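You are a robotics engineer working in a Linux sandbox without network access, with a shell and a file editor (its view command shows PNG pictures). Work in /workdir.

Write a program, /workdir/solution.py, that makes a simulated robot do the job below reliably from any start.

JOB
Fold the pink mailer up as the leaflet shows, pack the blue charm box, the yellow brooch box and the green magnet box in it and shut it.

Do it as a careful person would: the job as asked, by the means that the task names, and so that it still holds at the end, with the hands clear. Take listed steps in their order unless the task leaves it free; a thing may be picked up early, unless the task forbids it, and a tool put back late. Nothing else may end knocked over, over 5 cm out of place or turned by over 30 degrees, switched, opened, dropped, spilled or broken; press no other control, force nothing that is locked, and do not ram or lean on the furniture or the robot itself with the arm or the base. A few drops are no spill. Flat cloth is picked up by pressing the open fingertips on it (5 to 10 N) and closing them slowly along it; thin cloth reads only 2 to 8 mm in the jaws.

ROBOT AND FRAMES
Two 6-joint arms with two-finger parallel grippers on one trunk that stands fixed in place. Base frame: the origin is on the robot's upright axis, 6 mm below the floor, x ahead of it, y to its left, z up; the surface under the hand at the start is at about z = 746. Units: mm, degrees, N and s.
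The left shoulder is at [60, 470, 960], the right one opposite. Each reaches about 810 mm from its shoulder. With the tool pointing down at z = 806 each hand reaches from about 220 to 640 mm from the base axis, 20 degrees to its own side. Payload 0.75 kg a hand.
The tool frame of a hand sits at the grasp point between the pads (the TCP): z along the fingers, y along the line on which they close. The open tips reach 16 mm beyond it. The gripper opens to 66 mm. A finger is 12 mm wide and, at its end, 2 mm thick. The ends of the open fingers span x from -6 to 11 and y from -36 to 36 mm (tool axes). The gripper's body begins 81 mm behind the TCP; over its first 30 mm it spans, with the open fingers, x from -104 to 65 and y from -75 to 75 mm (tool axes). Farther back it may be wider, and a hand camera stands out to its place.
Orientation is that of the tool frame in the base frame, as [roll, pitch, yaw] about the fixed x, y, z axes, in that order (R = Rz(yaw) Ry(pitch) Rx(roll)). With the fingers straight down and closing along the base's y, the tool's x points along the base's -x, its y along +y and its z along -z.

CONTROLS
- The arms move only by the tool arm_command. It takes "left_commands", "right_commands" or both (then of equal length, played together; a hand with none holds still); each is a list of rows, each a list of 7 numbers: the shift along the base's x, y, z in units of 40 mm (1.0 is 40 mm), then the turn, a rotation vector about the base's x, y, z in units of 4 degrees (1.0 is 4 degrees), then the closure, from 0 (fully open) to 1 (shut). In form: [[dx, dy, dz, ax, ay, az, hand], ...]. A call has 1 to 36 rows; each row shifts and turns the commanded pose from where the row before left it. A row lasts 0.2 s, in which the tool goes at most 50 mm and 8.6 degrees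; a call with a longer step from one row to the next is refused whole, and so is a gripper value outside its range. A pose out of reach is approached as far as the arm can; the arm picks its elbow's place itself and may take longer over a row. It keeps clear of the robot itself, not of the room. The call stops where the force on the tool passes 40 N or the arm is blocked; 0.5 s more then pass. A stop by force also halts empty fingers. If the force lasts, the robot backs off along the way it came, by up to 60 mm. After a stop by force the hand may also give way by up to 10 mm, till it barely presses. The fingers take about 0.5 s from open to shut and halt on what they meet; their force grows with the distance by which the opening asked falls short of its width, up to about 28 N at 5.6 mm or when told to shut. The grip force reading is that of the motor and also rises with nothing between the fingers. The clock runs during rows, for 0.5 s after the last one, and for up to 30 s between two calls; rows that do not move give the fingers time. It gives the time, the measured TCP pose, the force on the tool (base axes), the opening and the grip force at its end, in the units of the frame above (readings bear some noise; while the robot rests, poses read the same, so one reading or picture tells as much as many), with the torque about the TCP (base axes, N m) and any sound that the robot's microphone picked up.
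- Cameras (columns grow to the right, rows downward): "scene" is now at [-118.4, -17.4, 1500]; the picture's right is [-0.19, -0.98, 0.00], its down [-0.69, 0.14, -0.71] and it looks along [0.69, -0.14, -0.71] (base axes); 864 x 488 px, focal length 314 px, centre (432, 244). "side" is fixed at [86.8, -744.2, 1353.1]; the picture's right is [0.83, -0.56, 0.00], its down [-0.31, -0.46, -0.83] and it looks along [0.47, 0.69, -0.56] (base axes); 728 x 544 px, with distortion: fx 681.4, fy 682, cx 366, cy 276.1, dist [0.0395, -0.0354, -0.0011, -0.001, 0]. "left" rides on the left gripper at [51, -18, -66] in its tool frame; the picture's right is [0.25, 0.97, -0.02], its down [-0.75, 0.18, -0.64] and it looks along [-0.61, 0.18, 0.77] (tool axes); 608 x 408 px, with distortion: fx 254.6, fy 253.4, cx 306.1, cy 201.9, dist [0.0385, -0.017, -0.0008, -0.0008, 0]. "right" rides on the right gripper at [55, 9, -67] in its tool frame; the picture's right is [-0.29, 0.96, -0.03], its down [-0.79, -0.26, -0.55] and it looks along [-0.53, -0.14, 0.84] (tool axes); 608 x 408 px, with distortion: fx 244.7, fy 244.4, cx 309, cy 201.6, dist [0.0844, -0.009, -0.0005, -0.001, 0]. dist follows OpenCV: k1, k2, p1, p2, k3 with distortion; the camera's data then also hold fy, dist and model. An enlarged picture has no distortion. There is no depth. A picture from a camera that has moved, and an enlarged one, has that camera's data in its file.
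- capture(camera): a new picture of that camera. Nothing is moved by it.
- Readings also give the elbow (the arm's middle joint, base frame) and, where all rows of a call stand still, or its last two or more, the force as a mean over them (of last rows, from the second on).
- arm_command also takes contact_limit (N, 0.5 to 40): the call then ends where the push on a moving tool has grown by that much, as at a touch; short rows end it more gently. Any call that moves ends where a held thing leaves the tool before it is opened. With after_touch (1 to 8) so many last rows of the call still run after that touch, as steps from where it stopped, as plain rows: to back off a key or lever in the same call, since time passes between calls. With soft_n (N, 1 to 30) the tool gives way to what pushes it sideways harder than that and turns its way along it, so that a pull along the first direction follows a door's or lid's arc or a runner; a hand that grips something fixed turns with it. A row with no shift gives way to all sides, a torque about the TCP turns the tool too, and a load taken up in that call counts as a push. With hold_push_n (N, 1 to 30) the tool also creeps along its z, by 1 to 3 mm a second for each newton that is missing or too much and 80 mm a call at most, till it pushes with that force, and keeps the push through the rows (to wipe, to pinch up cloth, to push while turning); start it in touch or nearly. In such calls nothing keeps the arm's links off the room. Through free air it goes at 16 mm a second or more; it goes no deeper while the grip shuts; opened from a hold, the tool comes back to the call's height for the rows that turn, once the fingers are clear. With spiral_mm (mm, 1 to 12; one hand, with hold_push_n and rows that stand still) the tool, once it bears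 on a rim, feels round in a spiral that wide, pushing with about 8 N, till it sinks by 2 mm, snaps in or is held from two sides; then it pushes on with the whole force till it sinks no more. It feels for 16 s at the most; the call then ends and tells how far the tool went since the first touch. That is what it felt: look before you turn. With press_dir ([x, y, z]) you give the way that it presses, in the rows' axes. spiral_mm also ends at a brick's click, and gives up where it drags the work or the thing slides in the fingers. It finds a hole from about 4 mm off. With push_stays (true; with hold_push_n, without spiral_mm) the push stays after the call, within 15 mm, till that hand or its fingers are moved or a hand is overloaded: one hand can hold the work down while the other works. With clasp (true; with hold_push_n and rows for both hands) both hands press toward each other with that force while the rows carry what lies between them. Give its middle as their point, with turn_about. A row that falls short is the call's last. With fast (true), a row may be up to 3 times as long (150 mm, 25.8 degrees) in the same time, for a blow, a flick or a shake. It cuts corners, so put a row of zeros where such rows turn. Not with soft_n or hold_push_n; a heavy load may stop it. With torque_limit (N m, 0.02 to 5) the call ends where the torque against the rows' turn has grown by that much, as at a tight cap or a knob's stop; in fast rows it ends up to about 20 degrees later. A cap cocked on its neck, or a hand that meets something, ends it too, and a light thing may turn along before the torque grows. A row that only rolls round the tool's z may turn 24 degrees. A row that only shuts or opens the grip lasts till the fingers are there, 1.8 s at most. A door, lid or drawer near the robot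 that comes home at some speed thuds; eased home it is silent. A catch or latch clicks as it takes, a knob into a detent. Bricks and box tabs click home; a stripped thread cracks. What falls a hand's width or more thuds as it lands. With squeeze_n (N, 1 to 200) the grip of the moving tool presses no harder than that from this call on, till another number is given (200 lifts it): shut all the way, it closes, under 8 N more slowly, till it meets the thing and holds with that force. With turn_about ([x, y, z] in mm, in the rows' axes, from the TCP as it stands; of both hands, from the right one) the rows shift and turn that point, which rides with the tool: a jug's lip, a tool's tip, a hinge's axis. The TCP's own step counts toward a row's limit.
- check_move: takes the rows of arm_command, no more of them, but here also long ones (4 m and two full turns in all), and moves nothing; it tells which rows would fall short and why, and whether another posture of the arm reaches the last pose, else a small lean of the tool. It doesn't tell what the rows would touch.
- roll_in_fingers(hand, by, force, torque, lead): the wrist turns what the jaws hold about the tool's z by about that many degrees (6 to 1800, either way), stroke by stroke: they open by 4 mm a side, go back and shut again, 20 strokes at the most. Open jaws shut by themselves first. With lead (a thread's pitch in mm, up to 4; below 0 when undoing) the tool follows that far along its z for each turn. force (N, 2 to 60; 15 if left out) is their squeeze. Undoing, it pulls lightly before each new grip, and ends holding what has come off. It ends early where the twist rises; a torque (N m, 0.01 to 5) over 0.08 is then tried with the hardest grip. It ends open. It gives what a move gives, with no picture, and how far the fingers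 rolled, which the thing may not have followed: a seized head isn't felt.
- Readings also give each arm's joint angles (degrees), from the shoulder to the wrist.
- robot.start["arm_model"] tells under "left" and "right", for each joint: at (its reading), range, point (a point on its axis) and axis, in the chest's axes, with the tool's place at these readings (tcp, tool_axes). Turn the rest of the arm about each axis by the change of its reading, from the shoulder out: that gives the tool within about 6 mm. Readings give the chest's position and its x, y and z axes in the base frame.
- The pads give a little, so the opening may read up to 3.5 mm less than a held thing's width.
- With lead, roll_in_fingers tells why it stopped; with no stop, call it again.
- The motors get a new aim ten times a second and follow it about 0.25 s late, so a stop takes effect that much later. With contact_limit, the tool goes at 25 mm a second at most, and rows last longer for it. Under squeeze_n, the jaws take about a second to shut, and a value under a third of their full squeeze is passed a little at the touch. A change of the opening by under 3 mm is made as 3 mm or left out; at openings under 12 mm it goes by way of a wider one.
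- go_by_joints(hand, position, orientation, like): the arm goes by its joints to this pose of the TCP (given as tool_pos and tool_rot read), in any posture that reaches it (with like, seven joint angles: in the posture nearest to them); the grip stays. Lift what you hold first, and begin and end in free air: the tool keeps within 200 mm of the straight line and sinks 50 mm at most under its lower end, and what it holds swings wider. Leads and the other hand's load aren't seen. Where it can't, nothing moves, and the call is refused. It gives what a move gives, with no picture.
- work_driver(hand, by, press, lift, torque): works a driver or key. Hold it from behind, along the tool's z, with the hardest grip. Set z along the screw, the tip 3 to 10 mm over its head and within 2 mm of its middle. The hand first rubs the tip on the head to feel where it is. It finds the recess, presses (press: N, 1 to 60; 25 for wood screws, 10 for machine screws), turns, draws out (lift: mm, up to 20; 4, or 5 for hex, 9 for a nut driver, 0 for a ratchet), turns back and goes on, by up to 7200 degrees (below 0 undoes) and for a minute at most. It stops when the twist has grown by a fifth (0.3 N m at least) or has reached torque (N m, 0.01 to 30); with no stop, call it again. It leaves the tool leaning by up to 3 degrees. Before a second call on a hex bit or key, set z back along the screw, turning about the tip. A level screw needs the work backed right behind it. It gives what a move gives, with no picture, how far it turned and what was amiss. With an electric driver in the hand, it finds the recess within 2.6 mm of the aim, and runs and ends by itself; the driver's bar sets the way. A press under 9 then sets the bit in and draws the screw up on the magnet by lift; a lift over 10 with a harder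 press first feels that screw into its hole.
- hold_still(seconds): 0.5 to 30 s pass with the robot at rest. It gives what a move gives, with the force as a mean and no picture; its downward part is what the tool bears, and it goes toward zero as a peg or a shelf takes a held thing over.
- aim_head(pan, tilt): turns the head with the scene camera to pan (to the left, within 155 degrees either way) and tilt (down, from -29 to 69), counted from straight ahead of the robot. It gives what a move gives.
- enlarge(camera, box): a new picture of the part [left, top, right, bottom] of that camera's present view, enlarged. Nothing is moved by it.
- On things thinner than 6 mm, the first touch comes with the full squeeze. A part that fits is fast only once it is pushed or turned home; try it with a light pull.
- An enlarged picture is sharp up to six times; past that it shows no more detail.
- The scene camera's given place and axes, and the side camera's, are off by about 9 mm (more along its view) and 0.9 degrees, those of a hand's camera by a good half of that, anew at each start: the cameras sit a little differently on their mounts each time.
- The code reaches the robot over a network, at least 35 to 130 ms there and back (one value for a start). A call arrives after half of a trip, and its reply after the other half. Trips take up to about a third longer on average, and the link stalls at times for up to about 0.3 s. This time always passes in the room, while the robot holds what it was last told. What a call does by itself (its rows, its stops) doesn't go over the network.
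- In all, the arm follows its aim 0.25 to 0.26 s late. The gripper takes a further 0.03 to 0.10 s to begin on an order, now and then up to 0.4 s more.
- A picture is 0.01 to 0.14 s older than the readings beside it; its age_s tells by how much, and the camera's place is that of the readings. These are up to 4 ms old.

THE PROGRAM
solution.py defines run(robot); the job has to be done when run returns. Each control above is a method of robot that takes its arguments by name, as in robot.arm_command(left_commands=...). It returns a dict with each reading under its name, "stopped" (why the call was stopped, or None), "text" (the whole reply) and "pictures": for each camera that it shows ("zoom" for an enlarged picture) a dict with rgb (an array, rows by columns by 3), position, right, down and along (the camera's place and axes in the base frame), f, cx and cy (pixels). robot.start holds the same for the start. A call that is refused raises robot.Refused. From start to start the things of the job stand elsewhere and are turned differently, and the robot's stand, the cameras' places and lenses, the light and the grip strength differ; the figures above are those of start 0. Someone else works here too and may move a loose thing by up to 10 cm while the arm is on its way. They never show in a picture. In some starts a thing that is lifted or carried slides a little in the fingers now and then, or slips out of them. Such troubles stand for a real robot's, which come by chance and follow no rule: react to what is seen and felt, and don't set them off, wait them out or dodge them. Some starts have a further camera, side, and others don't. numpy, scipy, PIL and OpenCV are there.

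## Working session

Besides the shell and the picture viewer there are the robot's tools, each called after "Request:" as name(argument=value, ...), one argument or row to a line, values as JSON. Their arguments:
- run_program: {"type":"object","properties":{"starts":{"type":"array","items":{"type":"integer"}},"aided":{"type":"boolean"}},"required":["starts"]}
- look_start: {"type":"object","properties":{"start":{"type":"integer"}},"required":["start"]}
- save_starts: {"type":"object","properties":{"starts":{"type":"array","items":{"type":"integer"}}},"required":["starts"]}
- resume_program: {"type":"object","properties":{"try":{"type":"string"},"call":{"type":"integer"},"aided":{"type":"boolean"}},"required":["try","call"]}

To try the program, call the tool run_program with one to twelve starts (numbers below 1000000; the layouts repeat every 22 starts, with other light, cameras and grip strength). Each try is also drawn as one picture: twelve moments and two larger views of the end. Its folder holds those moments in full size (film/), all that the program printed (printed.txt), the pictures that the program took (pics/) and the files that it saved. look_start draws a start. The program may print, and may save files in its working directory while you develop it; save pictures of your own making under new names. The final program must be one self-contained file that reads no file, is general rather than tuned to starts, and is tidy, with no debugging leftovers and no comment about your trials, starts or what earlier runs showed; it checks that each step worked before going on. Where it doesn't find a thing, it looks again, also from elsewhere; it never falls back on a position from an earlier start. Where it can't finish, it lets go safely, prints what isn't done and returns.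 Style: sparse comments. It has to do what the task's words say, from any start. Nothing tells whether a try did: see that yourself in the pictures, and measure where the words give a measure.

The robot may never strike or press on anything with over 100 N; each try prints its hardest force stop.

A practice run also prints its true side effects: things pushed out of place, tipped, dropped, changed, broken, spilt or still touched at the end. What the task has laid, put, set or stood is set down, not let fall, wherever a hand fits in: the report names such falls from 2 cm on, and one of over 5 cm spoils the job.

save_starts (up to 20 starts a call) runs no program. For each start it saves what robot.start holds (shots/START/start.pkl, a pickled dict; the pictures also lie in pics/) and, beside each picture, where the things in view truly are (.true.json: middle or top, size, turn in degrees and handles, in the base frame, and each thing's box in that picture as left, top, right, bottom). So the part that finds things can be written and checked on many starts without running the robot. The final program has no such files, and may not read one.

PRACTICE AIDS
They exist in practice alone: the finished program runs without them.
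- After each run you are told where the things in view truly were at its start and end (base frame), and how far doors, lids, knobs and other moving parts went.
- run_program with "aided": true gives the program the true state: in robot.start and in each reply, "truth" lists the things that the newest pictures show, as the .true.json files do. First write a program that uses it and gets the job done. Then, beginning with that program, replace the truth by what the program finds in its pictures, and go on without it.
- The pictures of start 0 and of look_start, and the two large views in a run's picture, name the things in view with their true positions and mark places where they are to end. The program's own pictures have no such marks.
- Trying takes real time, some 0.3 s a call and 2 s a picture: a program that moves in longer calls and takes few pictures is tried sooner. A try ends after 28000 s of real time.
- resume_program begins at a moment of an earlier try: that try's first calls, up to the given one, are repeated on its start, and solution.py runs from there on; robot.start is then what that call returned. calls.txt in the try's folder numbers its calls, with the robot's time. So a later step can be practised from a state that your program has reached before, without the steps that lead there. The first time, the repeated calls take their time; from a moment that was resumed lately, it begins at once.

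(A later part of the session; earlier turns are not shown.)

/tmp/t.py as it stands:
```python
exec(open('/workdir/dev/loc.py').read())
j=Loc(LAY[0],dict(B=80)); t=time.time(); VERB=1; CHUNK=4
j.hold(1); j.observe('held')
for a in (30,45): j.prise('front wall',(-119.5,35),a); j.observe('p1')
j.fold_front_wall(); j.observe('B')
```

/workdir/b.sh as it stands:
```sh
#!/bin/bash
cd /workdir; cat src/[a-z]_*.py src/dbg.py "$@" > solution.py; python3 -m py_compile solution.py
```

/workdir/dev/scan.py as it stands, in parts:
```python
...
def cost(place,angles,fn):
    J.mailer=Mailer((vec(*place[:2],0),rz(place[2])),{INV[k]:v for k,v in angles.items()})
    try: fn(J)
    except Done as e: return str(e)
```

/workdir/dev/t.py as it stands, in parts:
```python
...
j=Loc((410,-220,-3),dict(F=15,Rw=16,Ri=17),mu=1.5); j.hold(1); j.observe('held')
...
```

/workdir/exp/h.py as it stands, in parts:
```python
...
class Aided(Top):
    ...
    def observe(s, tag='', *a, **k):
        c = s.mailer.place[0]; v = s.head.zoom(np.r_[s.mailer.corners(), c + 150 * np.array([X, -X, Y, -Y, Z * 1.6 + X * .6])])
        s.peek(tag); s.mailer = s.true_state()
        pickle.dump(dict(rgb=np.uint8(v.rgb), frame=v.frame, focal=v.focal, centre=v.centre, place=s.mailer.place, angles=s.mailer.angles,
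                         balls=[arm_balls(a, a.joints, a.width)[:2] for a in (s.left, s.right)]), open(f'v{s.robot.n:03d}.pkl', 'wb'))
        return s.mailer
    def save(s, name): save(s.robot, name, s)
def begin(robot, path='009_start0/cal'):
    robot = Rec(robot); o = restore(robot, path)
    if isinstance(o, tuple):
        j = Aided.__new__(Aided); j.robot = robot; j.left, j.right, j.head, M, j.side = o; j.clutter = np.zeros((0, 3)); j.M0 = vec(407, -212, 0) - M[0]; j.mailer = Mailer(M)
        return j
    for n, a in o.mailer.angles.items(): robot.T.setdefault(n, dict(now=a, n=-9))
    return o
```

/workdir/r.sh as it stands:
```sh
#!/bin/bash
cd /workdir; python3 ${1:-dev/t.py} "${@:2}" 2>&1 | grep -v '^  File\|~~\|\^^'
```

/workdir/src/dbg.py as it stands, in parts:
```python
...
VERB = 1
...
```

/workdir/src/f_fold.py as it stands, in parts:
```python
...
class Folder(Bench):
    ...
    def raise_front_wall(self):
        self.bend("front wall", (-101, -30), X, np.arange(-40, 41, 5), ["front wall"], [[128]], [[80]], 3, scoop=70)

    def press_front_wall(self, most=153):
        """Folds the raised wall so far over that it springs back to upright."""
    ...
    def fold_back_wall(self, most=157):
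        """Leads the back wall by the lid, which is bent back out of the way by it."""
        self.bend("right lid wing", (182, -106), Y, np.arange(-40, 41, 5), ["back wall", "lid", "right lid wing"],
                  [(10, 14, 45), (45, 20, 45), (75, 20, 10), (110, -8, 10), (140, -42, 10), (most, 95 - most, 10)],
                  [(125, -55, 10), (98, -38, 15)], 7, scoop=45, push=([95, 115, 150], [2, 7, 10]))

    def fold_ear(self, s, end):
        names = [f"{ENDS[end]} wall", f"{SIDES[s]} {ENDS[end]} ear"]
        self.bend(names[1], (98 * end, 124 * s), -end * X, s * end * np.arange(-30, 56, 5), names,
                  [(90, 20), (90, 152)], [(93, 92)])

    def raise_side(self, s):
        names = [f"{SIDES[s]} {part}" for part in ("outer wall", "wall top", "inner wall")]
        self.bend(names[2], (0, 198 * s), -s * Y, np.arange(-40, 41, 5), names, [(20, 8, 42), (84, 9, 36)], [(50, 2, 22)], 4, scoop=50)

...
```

```bash
cd /workdir && cat src/b_vis.py
```

```text
# ---------------------------------------------------------------- cameras

BOARD = 3.0
HALF_OUTLINE = [
    [(-119.5, 12), (-119.5, 90.5)], [(-117.4, 92), (-115.5, 118), (-101.6, 142.6), (-64, 142.6)],
    [(-58, 144), (-58, 157.8)], [(-53.9, 163), (-50.9, 224.3), (-41, 224.3)], [(-18, 224.3), (18, 224.3)],
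    [(41, 224.3), (50.9, 224.3), (53.9, 163)], [(58, 157.8), (58, 144)],
    [(64, 142.6), (101.6, 142.6), (115.5, 118), (117.2, 95)],
    [(128, 101.8), (140.6, 116.4), (155.2, 127.8), (168.8, 136.2), (203.8, 136.2), (222.2, 84)],
    [(232, 77.5), (268, 77.5)], [(286, 60), (286, 0)]]
HALF_SLOTS = [[(41, 89.1), (18, 89.1)], [(18, 84.7), (41, 84.7)],
              [(-18, 89.1), (-41, 89.1)], [(-41, 84.7), (-18, 84.7)]]


class View:
    """A picture with its camera's pose (frame) and lens."""

    def __init__(self, picture):
        self.rgb = np.asarray(picture["rgb"]).astype(np.float32)
        axes = np.column_stack([picture["right"], picture["down"], picture["along"]])
        self.told = (vec(*picture["position"]), Rotation.from_matrix(axes).as_matrix())
        self.frame = (self.told[0] - TABLE, self.told[1])
        self.focal = vec(picture["f"], picture.get("fy", picture["f"]))
        self.centre = vec(picture["cx"], picture["cy"]) - 0.5
        self.dist = vec(*picture.get("dist", np.zeros(5)))
        self.size = vec(*self.rgb.shape[1::-1])

    def project(self, points, frame=None):
        p, R = frame or self.frame
        local = (points - p) @ R
        xy = local[..., :2] / np.maximum(local[..., 2:], 1.0)
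        if self.dist.any():
            k1, k2, p1, p2, _ = self.dist
            r2 = np.minimum((xy * xy).sum(-1, keepdims=True), 3)
            xy = xy * (1 + k1 * r2 + k2 * r2 * r2 + 2 * np.clip(xy @ [p2, p1], -0.1, 0.1)[..., None]) + r2 * [p2, p1]
        return xy * self.focal + self.centre

    def inside(self, pixels, border=4):
        return ((pixels > border) & (pixels < self.size - 1 - border)).all(-1)

    def plan(self, corner, shape, step, height):
        """The picture laid onto a level plane: rows run along x and columns along y."""
        i, j = np.indices(shape)
        pixels = self.project(np.dstack([corner[0] + i * step, corner[1] + j * step, 0 * i + height]))
        return sample(self.rgb, pixels) * self.inside(pixels, 0)[..., None]


def sample(image, pixels):
    pixels = np.clip(pixels, -1e4, 1e4).astype(np.float32)
    return cv2.remap(image, pixels[..., 0], pixels[..., 1], cv2.INTER_LINEAR, borderMode=cv2.BORDER_REPLICATE)


def blur(image, sigma):
    return cv2.GaussianBlur(image, (0, 0), sigma)


def pinkness(rgb):
    return np.log(rgb + 12) @ np.float32([1, -2, 1])


def robot_mask(rgb, size, grow):
    """Where the black robot shows."""
    level = blur(rgb, 1).max(axis=2)
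    dark = np.uint8(level < 0.42 * np.percentile(level, 75))
    dark = cv2.morphologyEx(dark, cv2.MORPH_OPEN, np.ones((size, size)))
    return cv2.dilate(dark, np.ones((grow, grow)))


def nudged(frame, x):
    return frame[0] + x[:3], turn(x[3:6]) @ frame[1]


def find_steps(image, pixels, normals, span, dark_bias=False):
    """The strongest fall of the image along each normal: its place and its size."""
    s = np.arange(-span, span + 0.1, 0.5)
    profile = sample(image, pixels[:, None] + normals[:, None] * s[:, None])
    fall = np.zeros_like(profile)
    fall[:, 2:-2] = profile[:, :-4] - profile[:, 4:]
    merit = fall * (1 - 0.4 * np.abs(s) / span)
    if dark_bias:
        merit /= (np.roll(profile, -4, axis=1) + 10) ** 1.5
    best = merit.argmax(axis=1)
    size = fall[np.arange(len(best)), best]
    weight = np.clip(fall - 0.4 * size[:, None], 0, None) * (np.abs(s - s[best, None]) < 2.6)
    return pixels + normals * (weight @ s / (weight.sum(axis=1) + 1e-9))[:, None], size


def edge_samples(lines):
    points, normals = [], []
    for line in lines:
        for a, b in zip(np.array(line), np.array(line[1:])):
            d, length = unit(b - a), np.linalg.norm(b - a)
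            for t in np.linspace(2.5, length - 2.5, int(length / 3.5)):
                for s in (1, -1):
                    points.append([*(a + d * t) * [1, s], BOARD])
                    normals.append([-d[1], d[0] * s, 0])
    return np.array(points), np.array(normals)


def match_outline(view, frame, spans):
    """Refines the camera's pose in the frame of the flat blank. Also gives that pose's weight matrix."""
    chroma = blur(view.rgb, 0.5) @ np.float32([1, -2, 1])
    hidden = robot_mask(view.rgb, 9, 11)
    for span in spans:
        points, outward = edge_samples(HALF_OUTLINE + (HALF_SLOTS if span < 6 else []))
        pixels = view.project(points, frame)
        along = unit(view.project(points + np.cross(outward, Z), frame) - pixels)
        normals = along[:, ::-1] * [-1, 1]
        normals *= np.sign(((view.project(points + outward, frame) - pixels) * normals).sum(1))[:, None]
        found, size = find_steps(chroma, pixels, normals, span)
        use = view.inside(pixels) & (size > 7) & (sample(hidden, found[None])[0] == 0)
        if use.sum() < 60:
            raise Trouble("too little of the blank is in view")

        def misses(x):
            off = view.project(points[use], nudged(frame, x)) - found[use]
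            return np.r_[(off * normals[use]).sum(1), x[:3] * (0.3 if span > 8 else 0.01)]

        fit = least_squares(misses, np.zeros(6), loss="cauchy", f_scale=max(0.5, span / 8), max_nfev=25)
        frame = nudged(frame, fit.x)
    if np.mean(np.abs(fit.fun) < 0.7) < 0.75:
        raise Trouble("the blank's outline does not match")
    return frame, np.linalg.cholesky(fit.jac.T @ fit.jac + 1e-6 * np.eye(6)).T


def spot_blank(view):
    """Rough frame of the flat blank, by matching its shape to the pink on the table."""
    step, corner, reach = 6, vec(-200, -1000), 54
    rgb = view.plan(corner, (220, 300), step, BOARD)
    known = 1 - robot_mask(rgb + 1, 3, 3).astype(np.float32)
    known *= rgb.max(axis=2) > 0
    pink = pinkness(rgb) * known
    half = np.concatenate(HALF_OUTLINE)
    outline = np.r_[half, half[::-1] * [1, -1]]
    best = (-1, None, None)
    for yaw in range(-180, 180, 4):
        body = np.zeros((2 * reach + 1,) * 2, np.float32)
        cv2.fillPoly(body, [np.int32(np.round(outline @ rz(yaw)[:2, :2].T / step + reach))[:, ::-1].copy()], 1)
        inner, outer = body - cv2.erode(body, np.ones((9, 9))), cv2.dilate(body, np.ones((9, 9))) - body
        seen = [cv2.filter2D(known, -1, k, borderType=cv2.BORDER_CONSTANT) for k in (inner, outer)]
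        means = [cv2.filter2D(pink, -1, k, borderType=cv2.BORDER_CONSTANT) / (n + 1) for k, n in zip((inner, outer), seen)]
        score = (means[0] - means[1]) * seen[0] / inner.sum()
        if score.max() > best[0]:
            best = (score.max(), np.unravel_index(score.argmax(), score.shape), yaw)
    if best[0] < 0.06:
        raise Trouble("the flat mailer is not in view")
    return vec(*corner + step * np.array(best[1]), 0), rz(best[2])


def finger_corners(gap, side, length=42):
    """Corners of the end of one finger, from the point between the fingers' ends."""
    return np.array([[x, side * (gap / 2 + y), -back] for back in (0, length) for x, y in (
        (-5.2 - 0.367 * back, 0.5 + 0.103 * back), (5.2 + 0.2 * back, 0.5 + 0.103 * back),
        (5.2 + 0.2 * back, 2 + 0.438 * back), (-5.2 - 0.367 * back, 2 + 0.438 * back))])


def match_fingers(view, grey, told, gap):
    """The hand camera's pose on the gripper, from the outline of the open fingers."""
    x = np.zeros(6)
    for span in (36, 24, 12, 6, 4, 3):
        points, found, normals = [], [], []
        for side in (1, -1):
            corners = finger_corners(gap, side)
            pixels = view.project(corners, nudged(told, x))
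            hull = cv2.convexHull(np.float32(pixels), returnPoints=False)[:, 0]
            for a, b in zip(hull, np.roll(hull, 1)):
                length = np.linalg.norm(pixels[a] - pixels[b])
                if min(a, b) > 3 or length < 6:
                    continue
                t = np.linspace(2.5 / length, 1 - 2.5 / length, max(8, int(length / 5)))[:, None]
                edge = corners[a] + (corners[b] - corners[a]) * t
                normal = unit(pixels[b] - pixels[a])[::-1] * [1, -1]
                normal = np.tile(normal * np.sign(normal @ (pixels.mean(0) - pixels[a])), (len(t), 1))
                at, size = find_steps(grey, view.project(edge, nudged(told, x)), normal, span, True)
                for store, values in ((points, edge), (found, at), (normals, normal)):
                    store.extend(values[size > 8])

        def misses(x):
            off = view.project(np.array(points), nudged(told, x)) - found
            return np.r_[(off * normals).sum(1), x * vec(1, 1, 1, 12, 12, 12) * span / 24]

        fit = least_squares(misses, x, loss="soft_l1", f_scale=span / 6)
        x = fit.x
    if np.median(np.abs(fit.fun)) > 0.6:
        raise Trouble("the fingers are not where the hand camera should see them")
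    return nudged(told, x)


class Head:
    """The scene camera, with its mounting error taken out."""

    def __init__(self, robot):
        self.robot = robot
        self.error = (np.zeros(3), np.eye(3))
        self.wide = View(robot.start["pictures"]["scene"])

    def corrected(self, picture):
        view = View(picture)
        view.frame = compose(view.frame, self.error)
        return view

    def face(self, point):
        d = point - self.wide.frame[0]
        self.robot.aim_head(pan=float(bearing(d[1], d[0])), tilt=float(min(68, bearing(-d[2], np.hypot(*d[:2])))))
        return self.look()

    def look(self):
        self.wide = self.corrected(self.robot.capture(camera="scene")["pictures"]["scene"])
        return self.wide

    def zoom(self, points):
        """An enlarged view that holds these points."""
        pixels = self.wide.project(np.asarray(points))
        size = self.wide.size * np.clip((np.ptp(pixels, axis=0) / self.wide.size).max(), 1 / 6, 1)
        corner = np.clip((pixels.min(0) + pixels.max(0) - size) / 2, 0, self.wide.size - size)
        box = [float(v) for v in (*corner, *corner + size)]
        return self.corrected(self.robot.enlarge(camera="scene", box=box)["pictures"]["zoom"])

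    def find_blank(self, calibrate=False):
        """The frame of the flat blank: x towards its lid, y to its left."""
        blank = spot_blank(self.look())
        view = self.zoom(apply(blank, [(-150, 160, 0), (-150, -160, 0), (320, 100, 0), (320, -100, 0),
                                       (-80, 255, 0), (80, 255, 0), (-80, -255, 0), (80, -255, 0)]))
        camera, _ = match_outline(view, compose(invert(blank), view.frame), (30, 20, 12, 8, 5, 4))
        p, R = compose(view.frame, invert(camera))
        blank = (p * [1, 1, 0], rz(bearing(R[1, 0], R[0, 0])))
        if calibrate:
            change = compose(invert(view.frame), compose(blank, camera))
            self.error = compose(self.error, change)
            self.wide.frame = compose(self.wide.frame, change)
        return blank


def survey_poses(arm, blank):
    """Poses in reach, in varied postures, from which the hand camera sees the blank."""
    rng = np.random.default_rng(0)
    options = []
    for _ in range(4000):
        R = turn(vec(*rng.uniform(-45, 45, 2), 0)) @ rz(rng.uniform(-180, 180)) @ DOWN
        sight = R @ unit(vec(-0.25, 0, 1))
        distance = rng.uniform(130, 380)
        p = apply(blank, vec(30, -20 * arm.side, 0)) - sight * distance
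        q = arm.inverse(p, R)
        if (sight[2] < -0.5 and R[2, 2] < -0.6 and p[2] > 110 and 270 < p[0] < 520 and joint_margin(q) > 6
                and q[4] > 25 and abs(q[5]) < 130):
            options.append((distance, q))
    options = [q for _, q in sorted(options, key=lambda o: o[0])[:max(40, len(options) // 3)]]
    chosen = options[:1]
    while 0 < len(chosen) < 9:
        chosen.append(max(options, key=lambda q: np.linalg.norm((q - chosen) * [1, 1, 1, 1, 1, 0.4], axis=1).min()))
    route = [arm.goal]
    while chosen:
        route.append(chosen.pop(int(np.abs(chosen - route[-1]).max(axis=1).argmin())))
    return route[1:]


def survey(arm, blank):
    shots = []
    for q in survey_poses(arm, blank):
        arm.swing(*arm.forward(q), OPEN, q)
        view = View(arm.robot.capture(camera=arm.name)["pictures"][arm.name])
        shots.append((view, arm.joints, compose(invert(compose(arm.reading, (TIP, np.eye(3)))), view.told)))
    return shots


def calibrate_arm(arm, blank, shots):
    """Finds the joints' zero errors and the arm's place from hand-camera views of the blank."""
    if len(shots) < 5:
        raise Trouble(f"the {arm.name} hand cannot look at the blank")
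    told = (np.mean([s[2][0] for s in shots], axis=0),
            Rotation.from_matrix([s[2][1] for s in shots]).mean().as_matrix())
    grey = blur(np.mean([s[0].rgb.mean(axis=2) for s in shots], axis=0), 0.5)
    arm.mount = mount = match_fingers(shots[0][0], grey, told, arm.width)
    spread = vec(20, 20, 20, 1, 1, 3, 2, 2, 2, 8, 5, 5, 0.15, 0.15, 0.15, 0.3, 0.3, 0.3)

    def camera(q):
        return compose(invert(blank), compose(arm.forward(q), arm.mount))

    def misses(x):
        arm.base, arm.zeros = (x[:3] - turn(x[3:6]) @ TABLE, turn(x[3:6])), x[6:12]
        arm.mount = compose((x[12:15], turn(x[15:])), mount)
        out = [x / spread * 0.5]
        for q, (p, R), weight in seen:
            at = camera(q)
            out.append(weight @ np.r_[at[0] - p, rotvec(at[1] @ R.T)])
        return np.concatenate(out)

    x, matched = np.zeros(18), {}
    for _ in range(3):
        for i, (view, q, _) in enumerate(shots):
            try:
                if i not in matched:
                    frame, weight = match_outline(view, camera(q), (45, 30, 18, 10, 5, 4))
                    cov = np.linalg.inv(weight.T @ weight) / 4 + np.diag([0.3] * 3 + [0.01] * 3)
                    matched[i] = (q, frame, np.linalg.cholesky(np.linalg.inv(cov)).T)
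            except Trouble:
                continue
        seen = list(matched.values())
        x = least_squares(misses, x, loss="soft_l1").x
        errors = np.linalg.norm(misses(x)[18:].reshape(-1, 6), axis=1)
        matched = {i: matched[i] for i, error in zip(matched, errors) if error < 4}
        if len(matched) == len(shots):
            break
    log("cal", arm.name, len(matched), errors, x)
    if len(matched) < 5:
        raise Trouble(f"the {arm.name} hand's views of the blank do not agree")
```

```bash
cd /workdir && cat dev/sim.py dev/loc.py dev/scan.py dev/t.py dev/t2.py; ls exp; cat exp/e.py; cat runs/033_start0/log.txt | tail -40
```

```text
"""Local stand-in: MuJoCo physics with the robot's API (no cameras)."""
import mujoco, numpy as np, cv2
from scipy.spatial import ConvexHull
from scipy.spatial.transform import Rotation
LAY=[(407,-212,3),(328,-200,-7),(372,-267,-18),(404,-231,-14),(352,-175,-17),(306,-220,-10),(410,-276,59),(392,-240,-28),(382,-274,-15),(449,-196,-34),(334,-254,-56),(408,-236,6),(328,-362,15),(353,-433,37),(378,-296,16),(469,-234,-23),(368,-335,6),(333,-138,11),(384,-319,-27),(397,-326,18),(378,-159,-4),(430,-229,-4)]
def f(v): return ' '.join(f'{x/1000:.6f}' for x in np.ravel(v))
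class Refused(Exception): pass
class Sim:
    Refused=Refused
    def __init__(s,G,place,angles={},seed=0,err=0,mu=1.0,mut=.35,muc=.4,k=1.0,setk=.39):
        s.G=G; s.rng=np.random.default_rng(seed); s.err=err; s.setk=setk; P=G['PANELS']; meshes=''
        def panel(n,o):
            nonlocal meshes
            p=P[n]; m=n.replace(' ','_'); ol=p.outline-p.origin
            if 'ear' in n: ol[:,0]=np.sign(ol[:,0])*np.maximum(abs(ol[:,0]),62.5)
            meshes+=f'<mesh name="{m}" vertex="{f(np.r_[ol+[0,0,1.5],ol-[0,0,1.5]])}"/>'
            if p.parent:
                L=np.ptp(ol[np.abs(ol@p.out)<.1]@p.axis); K=.045e-3*57.3*L*k
                j=f'<joint name="{n}" axis="{f(p.axis*1000)}" stiffness="{K}" damping="{K*.03}" armature="2e-5" solimpfriction=".999 .9999 .001" range="-100 178"/>'
            else: j='<freejoint name="free"/>'
            return f'<body name="{n}" pos="{f(p.origin-o)}">{j}<geom name="{n}" type="mesh" mesh="{m}" density="155" friction="{muc}" contype="1" conaffinity="7"/>'+''.join(panel(c,p.origin) for c in P if P[c].parent==n)+'</body>'
        body=panel('bottom',np.zeros(3)); act=eq=''
        for sg in (1,-1):
            c=G['finger_corners'](0,sg,66); c[:4,1]-=sg*.4*np.array([1,1,0,0]); meshes+=f'<mesh name="f{sg}" vertex="{f(np.r_[c,c[4:]-[0,0,22]])}"/>'
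        for n,sd in (('left',-1),('right',1)):
            K=G['STIFFNESS']; J=lambda i,ax:f'<joint name="{n}{i}" axis="{ax}" damping="{K[i]*.06}" armature="{K[i]*5e-4}"/><inertial pos="0 0 0" mass=".1" diaginertia="1e-4 1e-4 1e-4"/>'
            ct=f'priority="2" contype="{2 if sd>0 else 4}" conaffinity="{5 if sd>0 else 3}"'
            B=lambda nm,x0,x1,y0,y1,b0,b1:f'<geom name="{n} {nm}" type="box" {ct} friction=".6" pos="{f([(x0+x1)/2,(y0+y1)/2,-(b0+b1)/2])}" size="{f([(x1-x0)/2,(y1-y0)/2,(b1-b0)/2])}"/>'
            hand=B('rail',-21,14,-75,75,90,114)+B('motor',-41,9,-21,21,100,148)+B('mount',-117,-41,-21,21,112,154)+B('cam',40,60,14*sd-10,14*sd+10,86,106)+B('wrist',-30,30,-33,33,150,235)
            for sg in (1,-1):
                hand+=f'<body gravcomp="1"><joint name="{n}f{sg}" type="slide" axis="0 {sg} 0" damping="100" armature="1" range="0 .033"/><geom name="{n} finger{sg}" type="mesh" mesh="f{sg}" mass=".03" {ct} friction="{mu}"/></body>'
            eq+=f'<joint joint1="{n}f1" joint2="{n}f-1" solref=".004 1" solimp=".99 .999 .001"/>'
            body+=f'<body gravcomp="1" pos="{f([60,-470*sd,218])}">{J(0,f"0 0 {sd}")}<body gravcomp="1">{J(1,"0 1 0")}<body gravcomp="1" pos="{f(G["ry"](G["CRANK"])[:,2]*G["UPPER_ARM"])}">{J(2,"0 1 0")}<body gravcomp="1">{J(3,f"0 0 {sd}")}<geom name="{n} fore" type="box" {ct} pos="0 0 .13" size=".02 .025 .13"/><body gravcomp="1" pos="0 0 .3">{J(4,"0 1 0")}<body gravcomp="1">{J(5,f"0 0 {sd}")}<body gravcomp="1" pos="{f(G["TIP"]+[0,0,G["HAND"]])}"><inertial pos="0 0 -.1" mass=".1" diaginertia="1e-4 1e-4 1e-4"/>{hand}'+'</body>'*7
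            act+=''.join(f'<position joint="{n}{i}" kp="{K[i]}"/>' for i in range(6))+f'<position joint="{n}f1" kp="20000" forcerange="-56 56"/>'
        s.m=m=mujoco.MjModel.from_xml_string(f'<mujoco><option timestep=".002" integrator="implicitfast" cone="elliptic" impratio="5"/><default><geom solref=".005 1" solimp=".98 .998 .0005"/></default><asset>{meshes}</asset><worldbody><geom name="table" type="plane" size="2 2 1" priority="1" friction="{mut}" conaffinity="7"/>{body}</worldbody><equality>{eq}</equality><actuator>{act}</actuator></mujoco>')
        s.d=d=mujoco.MjData(m); s.names=list(P)[1:]; s.jid=np.array([m.joint(n).id for n in s.names]); s.qa=m.jnt_qposadr[s.jid]; s.locked=np.zeros(len(s.qa),bool); s.k0=m.jnt_stiffness[s.jid].copy(); s.da=m.jnt_dofadr[s.jid]; s.dmax=np.array([max(13,abs(angles.get(n,0))*1.7+8) for n in s.names])
        d.qpos[:7]=[place[0]/1e3,place[1]/1e3,.0015,np.cos(np.radians(place[2]/2)),0,0,np.sin(np.radians(place[2]/2))]
        for n,a in angles.items(): i=s.qa[s.names.index(n)]; d.qpos[i]=m.qpos_spring[i]=np.radians(a)
        s.cmd={}; s.q={}; s.off={}; s.hits={}; s.film=[]; s.every=0; s.heard=''
        for i,(n,sd) in enumerate((('left',-1),('right',1))):
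            s.cmd[n]=(np.array([330,-500*sd,1050.]),G['DOWN']); s.q[n]=q=G['solve_joints'](*s.cmd[n],sd); s.off[n]=s.rng.normal(0,err,3)
            for j in range(6): d.joint(f'{n}{j}').qpos=d.ctrl[7*i+j]=np.radians(q[j])
            d.joint(n+'f1').qpos=d.joint(n+'f-1').qpos=d.ctrl[7*i+6]=.033
        s.run(10); s.start=s.reply()
    def run(s,n):
        m,d=s.m,s.d
        for _ in range(n):
            mujoco.mj_step(m,d,10); a=np.degrees(d.qpos[s.qa]); r=np.degrees(m.qpos_spring[s.qa])
            s.dmax=np.maximum(s.dmax,abs(a)); kk=s.k0*13*(.8+.2*np.exp((13-s.dmax)/20))/(6.5+.5*s.dmax); kk=np.where(s.locked,s.k0*15,kk)
            r=np.clip(r,a-np.maximum(13,6.5+.5*a),a+np.maximum(13,6.5-.5*a)); r+=(np.clip(r,a-np.maximum(13,5+.385*a),a+np.maximum(13,5-.385*a))-r)*.02/4
            m.qpos_spring[s.qa]=np.radians(np.where(s.locked,90,r)); m.jnt_stiffness[s.jid]=kk; m.dof_damping[s.da]=np.maximum(kk*.03,s.k0*.02); m.dof_frictionloss[s.da]=np.where(s.locked,0,np.minimum(kk*.044,s.k0*.012))
            for sd in ('left','right'):
                i=s.names.index(sd+' outer wall')
                if not s.locked[i] and abs(a[i]-90)<6 and a[i:i+3].sum()>267: s.locked[i:i+3]=True; m.qpos_spring[s.qa[i:i+3]]=np.pi/2; s.heard+='a click'
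            c6=np.zeros(6); now={}
            for i in np.nonzero(d.contact.geom.max(1)>17)[0] if d.ncon else []:
                mujoco.mj_contactForce(m,d,i,c6); k=tuple(sorted(d.contact.geom[i])); now[k]=now.get(k,0)+c6[0]
            for k,v in now.items(): s.hits[k]=max(s.hits.get(k,0),v)
            if s.every and round(d.time/.02)%round(s.every/.02)==0: s.film.append((d.time,d.geom_xpos.copy(),d.geom_xmat.copy(),s.state()))
    def contacts(s):
        o=', '.join(f'{s.m.geom(b).name}>{s.m.geom(a).name} {v:.0f}' for (a,b),v in s.hits.items() if v>.3).replace('right ','R').replace('left ','L').replace('finger','f').replace(' wall',''); s.hits={}; return o
    def state(s):
        d=s.d; R=d.body('bottom').xmat.reshape(3,3).copy()
        return s.G['Mailer']((d.qpos[:3]*1e3-R[:,2]*1.5,R),dict(zip(s.names,np.degrees(d.qpos[s.qa]))))
    def reply(s):
        r={'stopped':None,'text':s.heard,'time':s.d.time,'pictures':{}}; s.heard=''
        for n,sd in (('left',-1),('right',1)):
            q=np.degrees([s.d.joint(f'{n}{j}').qpos[0] for j in range(6)]); p,R=s.G['chain'](q,sd)[:2]
            r.update({n+'_tool_pos':p-s.off[n],n+'_tool_rot':Rotation.from_matrix(R).as_euler('xyz',degrees=True),n+'_joint angles':np.insert(q,2,0),n+'_grip_width':2000*s.d.joint(n+'f1').qpos[0],n+'_force':np.zeros(3),n+'_finger_force':0})
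        return r
    def hold_still(s,seconds): s.run(int(seconds*50)); return s.reply()
    def arm_command(s,left_commands=None,right_commands=None,squeeze_n=None):
        n,i,sd,rows=('left',0,-1,left_commands) if left_commands else ('right',1,1,right_commands); G=s.G; assert len(rows)<=36
        if squeeze_n: s.m.actuator_forcerange[7*i+6]=np.array([-2,2])*min(28,squeeze_n)
        for r in np.array(rows):
            p,R=s.cmd[n]; a=np.exp(-(np.linalg.norm(r[:3])*40+np.linalg.norm(r[3:6])*12)/300); s.off[n]=a*s.off[n]+np.sqrt(1-a*a)*s.rng.normal(0,s.err,3)
            q0=s.q[n]; s.cmd[n]=(p+r[:3]*40,G['turn'](r[3:6]*4)@R); s.q[n]=G['solve_joints'](s.cmd[n][0]+s.off[n],s.cmd[n][1],sd,q0)
            for t in np.arange(1,11)/10:
                s.d.ctrl[7*i:7*i+6]=np.radians(q0+(s.q[n]-q0)*t); s.d.ctrl[7*i+6]+=np.clip(.033*(1-r[6])-(.002 if r[6]>.999 else 0)-s.d.ctrl[7*i+6],-.0013,.0013); s.run(1)
        for _ in range(20): s.d.ctrl[7*i+6]+=np.clip(.033*(1-r[6])-(.002 if r[6]>.999 else 0)-s.d.ctrl[7*i+6],-.0013,.0013); s.run(1)
        return s.reply()
    def draw(s,fr,az=200,el=25,span=420,W=330,H=270,at=None):
        t,xp,xm,st=fr; m=s.m; G=s.G; C=G['rz'](az)@G['ry'](-el); C=np.column_stack([C[:,1],-C[:,2],-C[:,0]]); c=s.film[0][3].place[0]+[0,0,70] if at is None else at
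        im=np.full((H,W,3),225,np.uint8); yy,xx=np.mgrid[:H,:W]; zb=np.full((H,W),1e9); k=W/span
        for g in range(1,m.ngeom):
            if m.geom_type[g]==7: i=m.geom_dataid[g]; V=m.mesh_vert[m.mesh_vertadr[i]:m.mesh_vertadr[i]+m.mesh_vertnum[i]]
            else: V=(np.indices((2,2,2)).reshape(3,-1).T*2-1)*m.geom_size[g]
            Vw=(V@xm[g].reshape(3,3).T+xp[g])*1e3; V=(Vw-c)@C*k+[W/2,H/2,0]; h=ConvexHull(V)
            if g<=17:
                mk=np.zeros((H,W),np.uint8); cv2.fillConvexPoly(mk,cv2.convexHull(np.int32(((Vw*[1,1,0]-c)@C*k)[:,:2]+[W/2,H/2])),1); im[(mk>0)&(zb>1e8)]=190
            col=np.array([255,150+g*37%70,150+g*53%100]) if g<=17 else np.array([90,110,150])
            for tri,e in zip(h.simplices,h.equations):
                if e[2]>-.02: continue
                mk=np.zeros((H,W),np.uint8); cv2.fillConvexPoly(mk,np.int32(V[tri,:2]*16),1,shift=4); i=np.nonzero(mk)
                z=np.clip(-(e[0]*i[1]+e[1]*i[0]+e[3])/e[2],V[tri,2].min(),V[tri,2].max()); ok=z<zb[i]; i=(i[0][ok],i[1][ok]); zb[i]=z[ok]; im[i]=col*(.62+.38*(C@e[:3])@[-.3,-.5,.81])
        cv2.putText(im,f'{t:.1f}',(3,14),0,.45,(0,0,0)); return im
    def sheet(s,t0=0,t1=1e9,n=8,cols=4,**kw):
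        F=[x for x in s.film if t0<=x[0]<=t1]; kw.setdefault('at',F[0][3].place[0]+[0,0,70]); ims=[s.draw(F[int(i)],**kw) for i in np.linspace(0,len(F)-1,n)]
        cv2.imwrite('/workdir/pics/s.png',np.vstack([np.hstack(ims[i:i+cols]) for i in range(0,n,cols)])[...,::-1])
import re,glob,sys,time,pickle
sys.path.insert(0,'/workdir/dev')
for _f in sorted(glob.glob('/workdir/src/[a-z]_*.py'))+['/workdir/src/dbg.py']: exec(compile(open(_f).read(),_f,'exec'))
from sim import Sim,LAY
def log(*a): print(*[round(float(v),1) if isinstance(v,(float,np.floating)) else v for v in a])
Servo.command=lambda s,q,sense: chain(q,s.side)[:2]
Servo.learn=lambda *a: None
Top=globals().get('Job',Folder)
class Loc(Top):
    quiet=False
    def __init__(s,place,angles={},**kw):
        inv={v:k for k,v in SH.items()}
        Bench.__init__(s,Sim(globals(),place,{inv.get(k,k):v for k,v in angles.items()},**kw)); s.robot.every=.4; s.mailer=s.robot.state()
    def peek(s,tag):
        if not s.quiet: log(f'{s.robot.d.time:.0f}s',tag,show(s.robot.state()),'|',re.sub(r'Lf-?1>Linner \d+,? ?','',s.robot.contacts()))
    def observe(s,tag='',*a,**k):
        s.peek(tag); s.mailer=s.robot.state(); return s.mailer
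    def tl(s,t0=0,t1=1e9,k=1):
        for f in [f for f in s.robot.film if t0<=f[0]<=t1][::k]: print(f'     {f[0]:.1f}',show(f[3]))
exec(open('/workdir/dev/loc.py').read())
class Done(Exception): pass
def log_plan(b,arm,keys,picks,costs):
    k=keys[int(np.argmax(costs))]; w=way_of(k,picks[0]); q=arm.inverse(w.p,w.R); sh=b.crowding(arm,q,k.gap,b.surroundings(arm,k.mailer)); jj=np.minimum(q-JOINT_LOW,JOINT_HIGH-q).argmin()
    why=f'q{jj+1}' if joint_margin(q)<=0 or awkwardness(q)>sh.max()**2 else (['f']*48+['r']*7+['o','m','m','c','w','w']+['a']*3)[sh.argmax()]
    raise Done(f'{min(999,max(costs)):3.0f}{why}@{int(np.argmax(costs))}#{picks[0]}'.ljust(12) if np.isfinite(max(costs)) else '  -'.ljust(12))
J=Loc(LAY[0]); INV={v:k for k,v in SH.items()}
def cost(place,angles,fn):
    J.mailer=Mailer((vec(*place[:2],0),rz(place[2])),{INV[k]:v for k,v in angles.items()})
    try: fn(J)
    except Done as e: return str(e)
exec(open('/workdir/dev/loc.py').read())
j=Loc((410,-220,-3),dict(F=15,Rw=16,Ri=17),mu=1.5); j.hold(1); j.observe('held')
t=j.robot.d.time; CHUNK=70
try:
    j.raise_front_wall(); j.observe('F')
    j.press_front_wall(); j.observe('F')
    j.fold_back_wall(); j.observe('B')
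    for e in (-1,1): j.fold_ear(-1,e); j.observe('e')
    j.raise_side(-1); j.observe('s')
    CHUNK=4; t=j.robot.d.time
    j.roll_side(-1); j.observe('r')
finally: j.robot.sheet(t+4,n=12,az=195,el=15,span=330,at=vec(407,-290,70))
exec(open('/workdir/dev/scan.py').read())
for x,y in ((380,-220),(410,-220),(380,-280),(410,-280),(440,-280)):
    print(x,y,*[cost((x,y,a),dict(F=90,Rw=16,Ri=17),lambda j:j.fold_back_wall()) for a in (-30,-20,-10,-2,5,15,25)])
m=Mailer((vec(410,-220,0),rz(-2)))
for lean in (0,30):
  R,_=leaning(Z,Y,np.array([lean]))
  for row in [(0,0,45),(10, 14, 45), (45, 20, 45), (75, 20, 10), (110, -8, 10), (157,-62, 10),(98,-38,15)]:
    sh=m.bent(dict(zip(["back wall", "lid", "right lid wing"],row))); n="right lid wing"
    print(lean,row,*np.int_(J.right.inverse(sh.at(n,182,-106,0),sh.frame(n)[1]@R)))
cal.py
e.py
e1.py
e2.py
e3.py
e4.py
e5.py
e6.py
e7.py
e8.py
h.py
t2.py
def run(robot):
    global CHUNK, VERB; VERB = 1
    j = begin(robot, '039_start0/F')
    CHUNK=2
    j.fold_back_wall(); j.observe('B'); j.save('B')
   plan r 7@-176 7@-176 40@4 40@4 27@4 13@4 0@-180
      [ 5.2 20.8] [-54.4  28.2] 59.0 0.2 [2.8, 0.9, 4.7]
      [5.4 8.5] [-54.1  16. ] 59.0 0.1 [2.4, 2.0, 3.8]
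      [6.7 0. ] [-52.9   7. ] 59.0 0.1 [0.1, 2.5, 19.1]
      [5.2 5.3] [-53.9   2.8] 58.2 0.1 [-10.5, -6.9, 20.9]
      [5.8 0.5] [-53.7   2.8] 58.6 0.0 [2.2, 3.6, 27.9]
      [0.3 4.1] [-53.6   3.4] 52.9 7.5 [-8.8, -6.5, 19.7]
      [-14.   40.8] [-56.6   8.2] 52.7 7.1 [-14.7, -8.3, 23.4]
250s prised (407,-215) y4 F=40 Ri=17 Rw=17 t 0 w 52.7 ? lid tuck Lw Rbe Rw
      [-22.8  67.8] [-75.7  27.1] 65.7 0.0 [-2.1, -1.4, -5.7]
253s f (407,-215) y4 F=15 Ri=17 Rw=17 t 0 w 65.7 ? lid tuck Lw Rbe Ri Rw
CHECKPOINT f 033_start0 call 115 t 253.1 real 52
   plan r 22@-149:35 22@-149:35 13@-126 27@-18 61@-8:95[13/22 rail(510,-252,22)] 49@-9 17@-32 13@-128
269s gripped (409,-214) y4 F=67 Lo=-4 Lt=2 Li=3 Ri=17 Rw=17 t 1 w 2.1 ? lid tuck Lw Rbe Ri Rw
272s bend (409,-215) y4 F=102 Ri=17 Rw=17 t 1 w 2.1 ? lid tuck Lw Rbe Ri Rw
275s bend (413,-215) y5 F=142 Lfe=-10 Rfe=-10 Ri=17 Rw=17 t 0 w 3.4 ? lid tuck Lw Rt Ri Rw
278s bend (413,-214) y5 F=102 Lo=-2 Li=2 Ri=17 Rw=17 t 1 w 2.1 ? lid tuck Lw Rbe Ri Rw
280s bend (412,-214) y5 F=79 Lo=-4 Lt=2 Li=3 Ri=17 Rw=17 t 1 w 2.1 ? lid tuck Lw Rbe Ri Rw
284s F (412,-215) y5 F=75 Ri=17 Rw=17 t 0 w 26.0 ? tuck Rbe Rw
CHECKPOINT F 033_start0 call 132 t 284.0 real 110
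   plan r 45@-85 45@-85 87@-106 92@-95 91@-95 90@-95:40[25/38 cam(392,-415,34)] 79@-95 81@-97
301s gripped (412,-215) y5 F=75 Lbe=2 Lo=2 Ri=17 Rw=36 t 3 w 2.9 ? Lw Rfe Rt Ri
303s bend (410,-215) y4 F=75 B=13 lid=11 Ri=17 Rw=40 t 2 w 2.5 ? Lw Rfe Rt Ri
307s bend (409,-215) y4 F=75 B=47 lid=17 Lo=-3 Ri=17 Rw=31 t 1 w 2.7 ? Lw Rfe Rt Ri
310s bend (409,-215) y4 F=75 B=69 lid=26 Lo=-5 Li=2 Ri=17 Rw=8 t 1 w 1.9 ? Lw Rfe Rt Ri
311s bend (409,-215) y4 F=75 B=86 lid=18 Lo=-6 Lt=2 Li=3 Ro=2 Ri=17 Rw=8 t 2 w 2.1 ? Lw Rfe Rt Ri
313s bend (409,-215) y4 F=75 B=109 lid=-2 Lo=-7 Lt=2 Li=3 Ro=2 Ri=17 Rw=8 t 2 w 2.5 ? tuck Lw Rt Ri
315s bend (409,-215) y4 F=75 B=140 lid=-42 Lbe=-5 Lo=-8 Lt=2 Li=4 Rbe=-6 Ro=2 Ri=17 Rw=7 t 2 w 2.1 ? tuck Lw Rt Ri
317s bend (409,-215) y4 F=75 B=144 lid=-60 Lbe=-15 Lo=-9 Lt=2 Li=4 Rbe=-15 Ro=2 Ri=17 Rw=8 t 2 w 1.9 ? tuck Lw Rt Ri
320s bend (409,-215) y4 F=75 B=118 lid=-62 Lbe=-2 Lo=-9 Lt=2 Li=4 Rbe=-3 Ro=2 Ri=17 Rw=9 t 2 w 1.9 ? Lw Rfe Rt Ri
322s bend (408,-215) y4 F=75 B=90 lid=-55 Lbe=-2 Lo=-7 Lt=2 Li=3 Rbe=-3 Ro=2 Ri=17 Rw=19 t 2 w 2.1 ? Lw Rfe Ro Rt Ri
324s bend (408,-215) y4 F=75 B=84 lid=-32 Lbe=-2 Lo=-8 Lt=2 Li=4 Rbe=-3 Ro=2 Ri=17 Rw=15 t 2 w 1.9 ? Lw Rfe Ro Rt Ri
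328s B (408,-216) y4 F=75 B=72 lid=-32 Lbe=-2 Rbe=-3 Ri=17 Rw=16 t 0 w 25.8 ? tuck Lw Rfe
CHECKPOINT B 033_start0 call 161 t 327.6 real 189
```

View /workdir/start0/pics/000_scene.png

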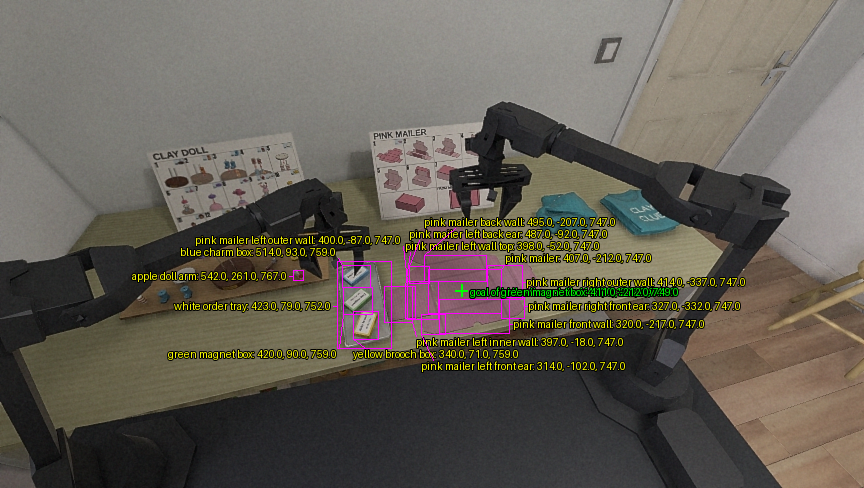

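```bash
cd /workdir && cat > dev/t2.py <<'E'
exec(open('/workdir/dev/scan.py').read())
for x,y in ((400,-215),(410,-215),(420,-215)):
    print(x,y,*[cost((x,y,a),dict(F=90,Rw=16,Ri=17),lambda j:j.fold_back_wall()) for a in (-15,-10,-5,0,2,4,6)])
E
./r.sh dev/t2.py; tail -12 runs/039_start0/log.txt; tail -30 runs/040_start0/log.txt
```

```text
400 -215   3q6@4#29     5q6@4#29    13q2@3#29    98m@22#28   552m@22#27   552m@22#27    12q6@20#9  
410 -215   5q6@4#29     8q6@4#29    98m@22#28   552m@22#27   552m@22#27    12q6@20#9    29c@22#8   
420 -215   7q6@4#29    11q6@4#29    98m@22#28   552m@22#27    13q6@20#9    29c@22#8     26c@22#8   
311s held (418,-214) y6 F=147 Lfe=-25 Rfe=-25 Ri=17 Rw=17 t 0 w 0.0 [-5  0 14]
316s rest (418,-214) y6 F=88 Lfe=-11 Rfe=-11 Ri=17 Rw=17 t 0 w 0.0 [6 0 3]
325s pressed (418,-214) y6 F=148 Lfe=-27 Rfe=-27 Ri=17 Rw=17 t 0 w 0.0 [-4  0 18]
334s held (418,-214) y6 F=150 Lfe=-36 Rfe=-36 Ri=17 Rw=17 t 0 w 0.0 [-4  0 18]
339s rest (418,-214) y6 F=90 Lfe=-18 Rfe=-18 Ri=17 Rw=17 t 0 w 0.0 [5 1 4]
349s pressed (418,-213) y6 F=152 Lfe=-40 Rfe=-40 Ri=17 Rw=17 t 0 w 0.0 [ 0  3 24]
358s held (418,-213) y6 F=160 Lfe=-69 Rfe=-69 Ri=17 Rw=17 t 0 w 0.0 [ 0  3 24]
363s rest (418,-213) y6 F=95 Lfe=-37 Rfe=-37 Ri=17 Rw=17 t 0 w 0.0 [5 1 4]
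373s pressed (418,-213) y6 F=162 Lfe=-74 Rfe=-74 Ri=17 Rw=17 t 0 w 0.0 [ 1  8 22]
382s held (418,-214) y6 F=162 Lfe=-77 Rfe=-77 Ri=17 Rw=17 t 0 w 0.0 [ 1  8 22]
388s rest (418,-214) y6 F=97 Lfe=-44 Rfe=-44 Ri=17 Rw=17 t 0 w 0.0 [5 0 3]
CHECKPOINT F 039_start0 call 165 t 388.1 real 178
   plan r 45@-84 45@-84 78@-115 92@-94 91@-94 90@-94:30 87@-94 79@-101
407s gripped (418,-214) y6 F=97 Lfe=-44 Lo=2 Rfe=-44 Ri=17 Rw=36 t 3 w 2.9 [-16   2   3]
409s bend (416,-214) y6 F=97 B=6 lid=5 Lfe=-44 Lo=2 Rfe=-44 Ri=17 Rw=37 t 3 w 2.9 [18  4 -6]
412s bend (413,-215) y5 F=97 B=25 lid=13 Lfe=-44 Rfe=-44 Ri=17 Rw=41 t 1 w 2.5 [13  2 -7]
415s bend (413,-215) y5 F=97 B=48 lid=15 Lfe=-44 Lo=-3 Rfe=-44 Ri=17 Rw=31 t 1 w 2.9 [-7  4  5]
417s bend (413,-215) y5 F=97 B=64 lid=27 Lfe=-44 Lo=-5 Li=2 Rfe=-44 Ri=17 Rw=8 t 1 w 2.1 [-8  5  8]
419s bend (413,-215) y5 F=97 B=79 lid=21 Lfe=-44 Lo=-5 Li=2 Rfe=-44 Ri=17 Rw=8 t 1 w 1.9 [11  4 -5]
421s bend (413,-215) y5 F=97 B=88 lid=16 Lfe=-44 Lo=-6 Lt=2 Li=3 Rfe=-44 Ro=2 Ri=17 Rw=8 t 2 w 2.1 [10  5  1]
422s bend (413,-215) y5 F=97 B=107 Lfe=-44 Lo=-7 Lt=2 Li=3 Rfe=-44 Ro=2 Ri=17 Rw=8 t 2 w 2.3 [10  6  2]
424s bend (413,-215) y5 F=97 B=124 lid=-22 Lfe=-44 Lo=-8 Lt=2 Li=4 Rfe=-44 Rbe=-2 Ro=2 Ri=17 Rw=7 t 2 w 2.1 [ 0  4 19]
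425s bend (413,-215) y5 F=97 B=141 lid=-43 Lfe=-44 Lbe=-6 Lo=-8 Lt=2 Li=4 Rfe=-44 Rbe=-7 Ro=2 Ri=17 Rw=7 t 2 w 2.1 [ 1  5 21]
   ! 24 ['stops so far: 1, the hardest at 40 N', 'stopped in row 5 (right hand): the force on the tool passed its limit at 40 N (the readings are from after the stop); the commanded pose is now the measured one']
```

```bash
cd /workdir && cat > exp/e.py <<'E'
def run(robot):
    global CHUNK, VERB; VERB = 1
    j = begin(robot, '033_start0/f')
    CHUNK=70
    j.raise_front_wall(); j.observe('F')
    j.press_front_wall(); j.observe('F'); j.save('F')
    CHUNK=8
    j.fold_back_wall(); j.observe('B'); j.save('B')
    CHUNK=70
    for e in (-1,1): j.fold_ear(-1,e); j.observe('e')
    j.save('E')
    j.raise_side(-1); j.observe('s'); j.save('S')
E
./b.sh exp/h.py exp/e.py
```

```text
(no output)
```

Request:
resume_program(
  try="033_start0",
  call=115,
  aided=true,
)

```text
start 0: the program crashed; ended at 451 s after 79 calls; force stops 0; side effects: mailer left inner is still touched; picture: runs/041_start0/film.png
truly, at the start (base frame, mm): pink mailer middle [407.0, -212.0, 747.0], turned -87.0 degrees; blue charm box middle [514.0, 93.0, 759.0], turned -51.0 degrees; pink mailer inside top [411.0, -212.0, 749.0], turned -87.0 degrees; yellow brooch box middle [340.0, 71.0, 759.0], turned -22.0 degrees; green magnet box middle [420.0, 90.0, 759.0], turned 131.0 degrees; white order tray middle [423.0, 79.0, 752.0], turned -85.0 degrees; pink mailer left inner wall middle [397.0, -18.0, 747.0], turned to 0.0 degrees (shut 90.0, open 0.0); pink mailer left wall top middle [398.0, -52.0, 747.0], turned to 0.0 degrees (shut 90.0, open 0.0); pink mailer left outer wall middle [400.0, -87.0, 747.0], turned to -0.0 degrees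 (shut 90.0, open 0.0); pink mailer left front ear middle [314.0, -102.0, 747.0], turned to -0.0 degrees (shut 90.0, open 0.0); pink mailer front wall middle [320.0, -217.0, 747.0], turned to 0.0 degrees (shut 90.0, open 0.0); pink mailer left back ear middle [487.0, -92.0, 747.0], turned to 0.0 degrees (shut 90.0, open 0.0); apple doll arm middle [542.0, 261.0, 767.0], turned -87.0 degrees; pink mailer right front ear middle [327.0, -332.0, 747.0], turned to -0.0 degrees (shut 90.0, open 0.0); pink mailer right outer wall middle [414.0, -337.0, 747.0], turned to -0.0 degrees (shut 90.0, open 0.0); pink mailer back wall middle [495.0, -207.0, 747.0], turned to -0.0 degrees (shut 90.0, open 0.0)
truly, at the end (base frame, mm): pink mailer middle [407.0, -213.0, 747.0], turned -87.0 degrees; blue charm box middle [514.0, 93.0, 759.0], turned -51.0 degrees; pink mailer inside top [411.0, -212.0, 749.0], turned -87.0 degrees; yellow brooch box middle [340.0, 71.0, 759.0], turned -22.0 degrees; green magnet box middle [420.0, 90.0, 759.0], turned 131.0 degrees; pink mailer left inner wall middle [397.0, -19.0, 747.0], turned to 0.6 degrees (shut 90.0, open 0.0); pink mailer left wall top middle [399.0, -53.0, 747.0], turned to -0.5 degrees (shut 90.0, open 0.0); pink mailer right inner wall middle [417.0, -405.0, 757.0], turned to 16.6 degrees (shut 90.0, open 0.0); pink mailer left outer wall middle [401.0, -88.0, 747.0], turned to 0.0 degrees (shut 90.0, open 0.0); pink mailer right wall top middle [415.0, -372.0, 748.0], turned to 0.0 degrees (shut 90.0, open 0.0); pink mailer left front ear middle [333.0, -105.0, 778.0], turned to -31.3 degrees (shut 90.0, open 0.0); white order tray middle [423.0, 79.0, 752.0], turned -85.0 degrees; pink mailer left back ear middle [473.0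, -100.0, 778.0], turned to -41.2 degrees (shut 90.0, open 0.0); pink mailer right outer wall middle [414.0, -338.0, 748.0], turned to 0.5 degrees (shut 90.0, open 0.0); pink mailer right front ear middle [382.0, -305.0, 776.0], turned to 88.3 degrees (shut 90.0, open 0.0); pink mailer left lid wing middle [482.0, -104.0, 859.0], turned to 1.3 degrees (shut 90.0, open 0.0)
truly, parts that move: pink mailer left inner wall turns from 90 (shut) to 0 (open) degrees: 0 at the start, 0 to 4 on the way, 0.6 at the end; pink mailer left wall top turns from 90 (shut) to 0 (open) degrees: 0 at the start, -0.5 to 2.4 on the way, -0.5 at the end; pink mailer left outer wall turns from 90 (shut) to 0 (open) degrees: -0 at the start, -8.5 to 1.7 on the way, 0 at the end; pink mailer left front ear turns from 90 (shut) to 0 (open) degrees: -0 at the start, -60.3 to -0 on the way, -31.3 at the end; pink mailer front wall turns from 90 (shut) to 0 (open) degrees: 0 at the start, 0 to 157.1 on the way, 92.4 at the end; pink mailer left back ear turns from 90 (shut) to 0 (open) degrees: 0 at the start, -74.7 to 1.4 on the way, -41.2 at the end; pink mailer right front ear turns from 90 (shut) to 0 (open) degrees: -0 at the start, -60.3 to 148.6 on the way, 88.3 at the end; pink mailer right outer wall turns from 90 (shut) to 0 (open) degrees: -0 at the start, -0 to 2.6 on the way, 0.5 at the end
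Traceback (most recent call last):
  File "solution.py", line 1168, in run
    j.raise_side(-1); j.observe('s'); j.save('S')
    ~~~~~~~~~~~~^^^^
  File "solution.py", line 1023, in raise_side
    self.bend(names[2], (0, 198 * s), -s * Y, np.arange(-40, 41, 5), names, [(20, 8, 42), (84, 9, 36)], [(50, 2, 22)], 4, scoop=50)
    ~~~~~~~~~^^^^^^^^^^^^^^^^^^^^^^^^^^^^^^^^^^^^^^^^^^^^^^^^^^^^^^^^^^^^^^^^^^^^^^^^^^^^^^^^^^^^^^^^^^^^^^^^^^^^^^^^^^^^^^^^^^^^^^
  File "solution.py", line 992, in bend
    self.stroke(coming, keys, list(map(key, self.shapes(names, there[-1:] + back))), dwell, True, 2 * bool(push))
    ~~~~~~~~~~~^^^^^^^^^^^^^^^^^^^^^^^^^^^^^^^^^^^^^^^^^^^^^^^^^^^^^^^^^^^^^^^^^^^^^^^^^^^^^^^^^^^^^^^^^^^^^^^^^^
  File "solution.py", line 957, in stroke
    self.travel(arm, pick(coming[0]))
    ~~~~~~~~~~~^^^^^^^^^^^^^^^^^^^^^^
  File "solution.py", line 844, in travel
    arm.play(np.c_[steps, extra], 180, True)
    ~~~~~~~~^^^^^^^^^^^^^^^^^^^^^^^^^^^^^^^^
  File "solution.py", line 254, in play
    heard += self.send(part.tolist())
             ~~~~~~~~~^^^^^^^^^^^^^^^
  File "solution.py", line 272, in send
    raise Trouble(f"the {self.name} arm was stopped: {self.reply['stopped'] or 'out of reach'}")
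<run_path>.Trouble: the right arm was stopped: out of reach
```

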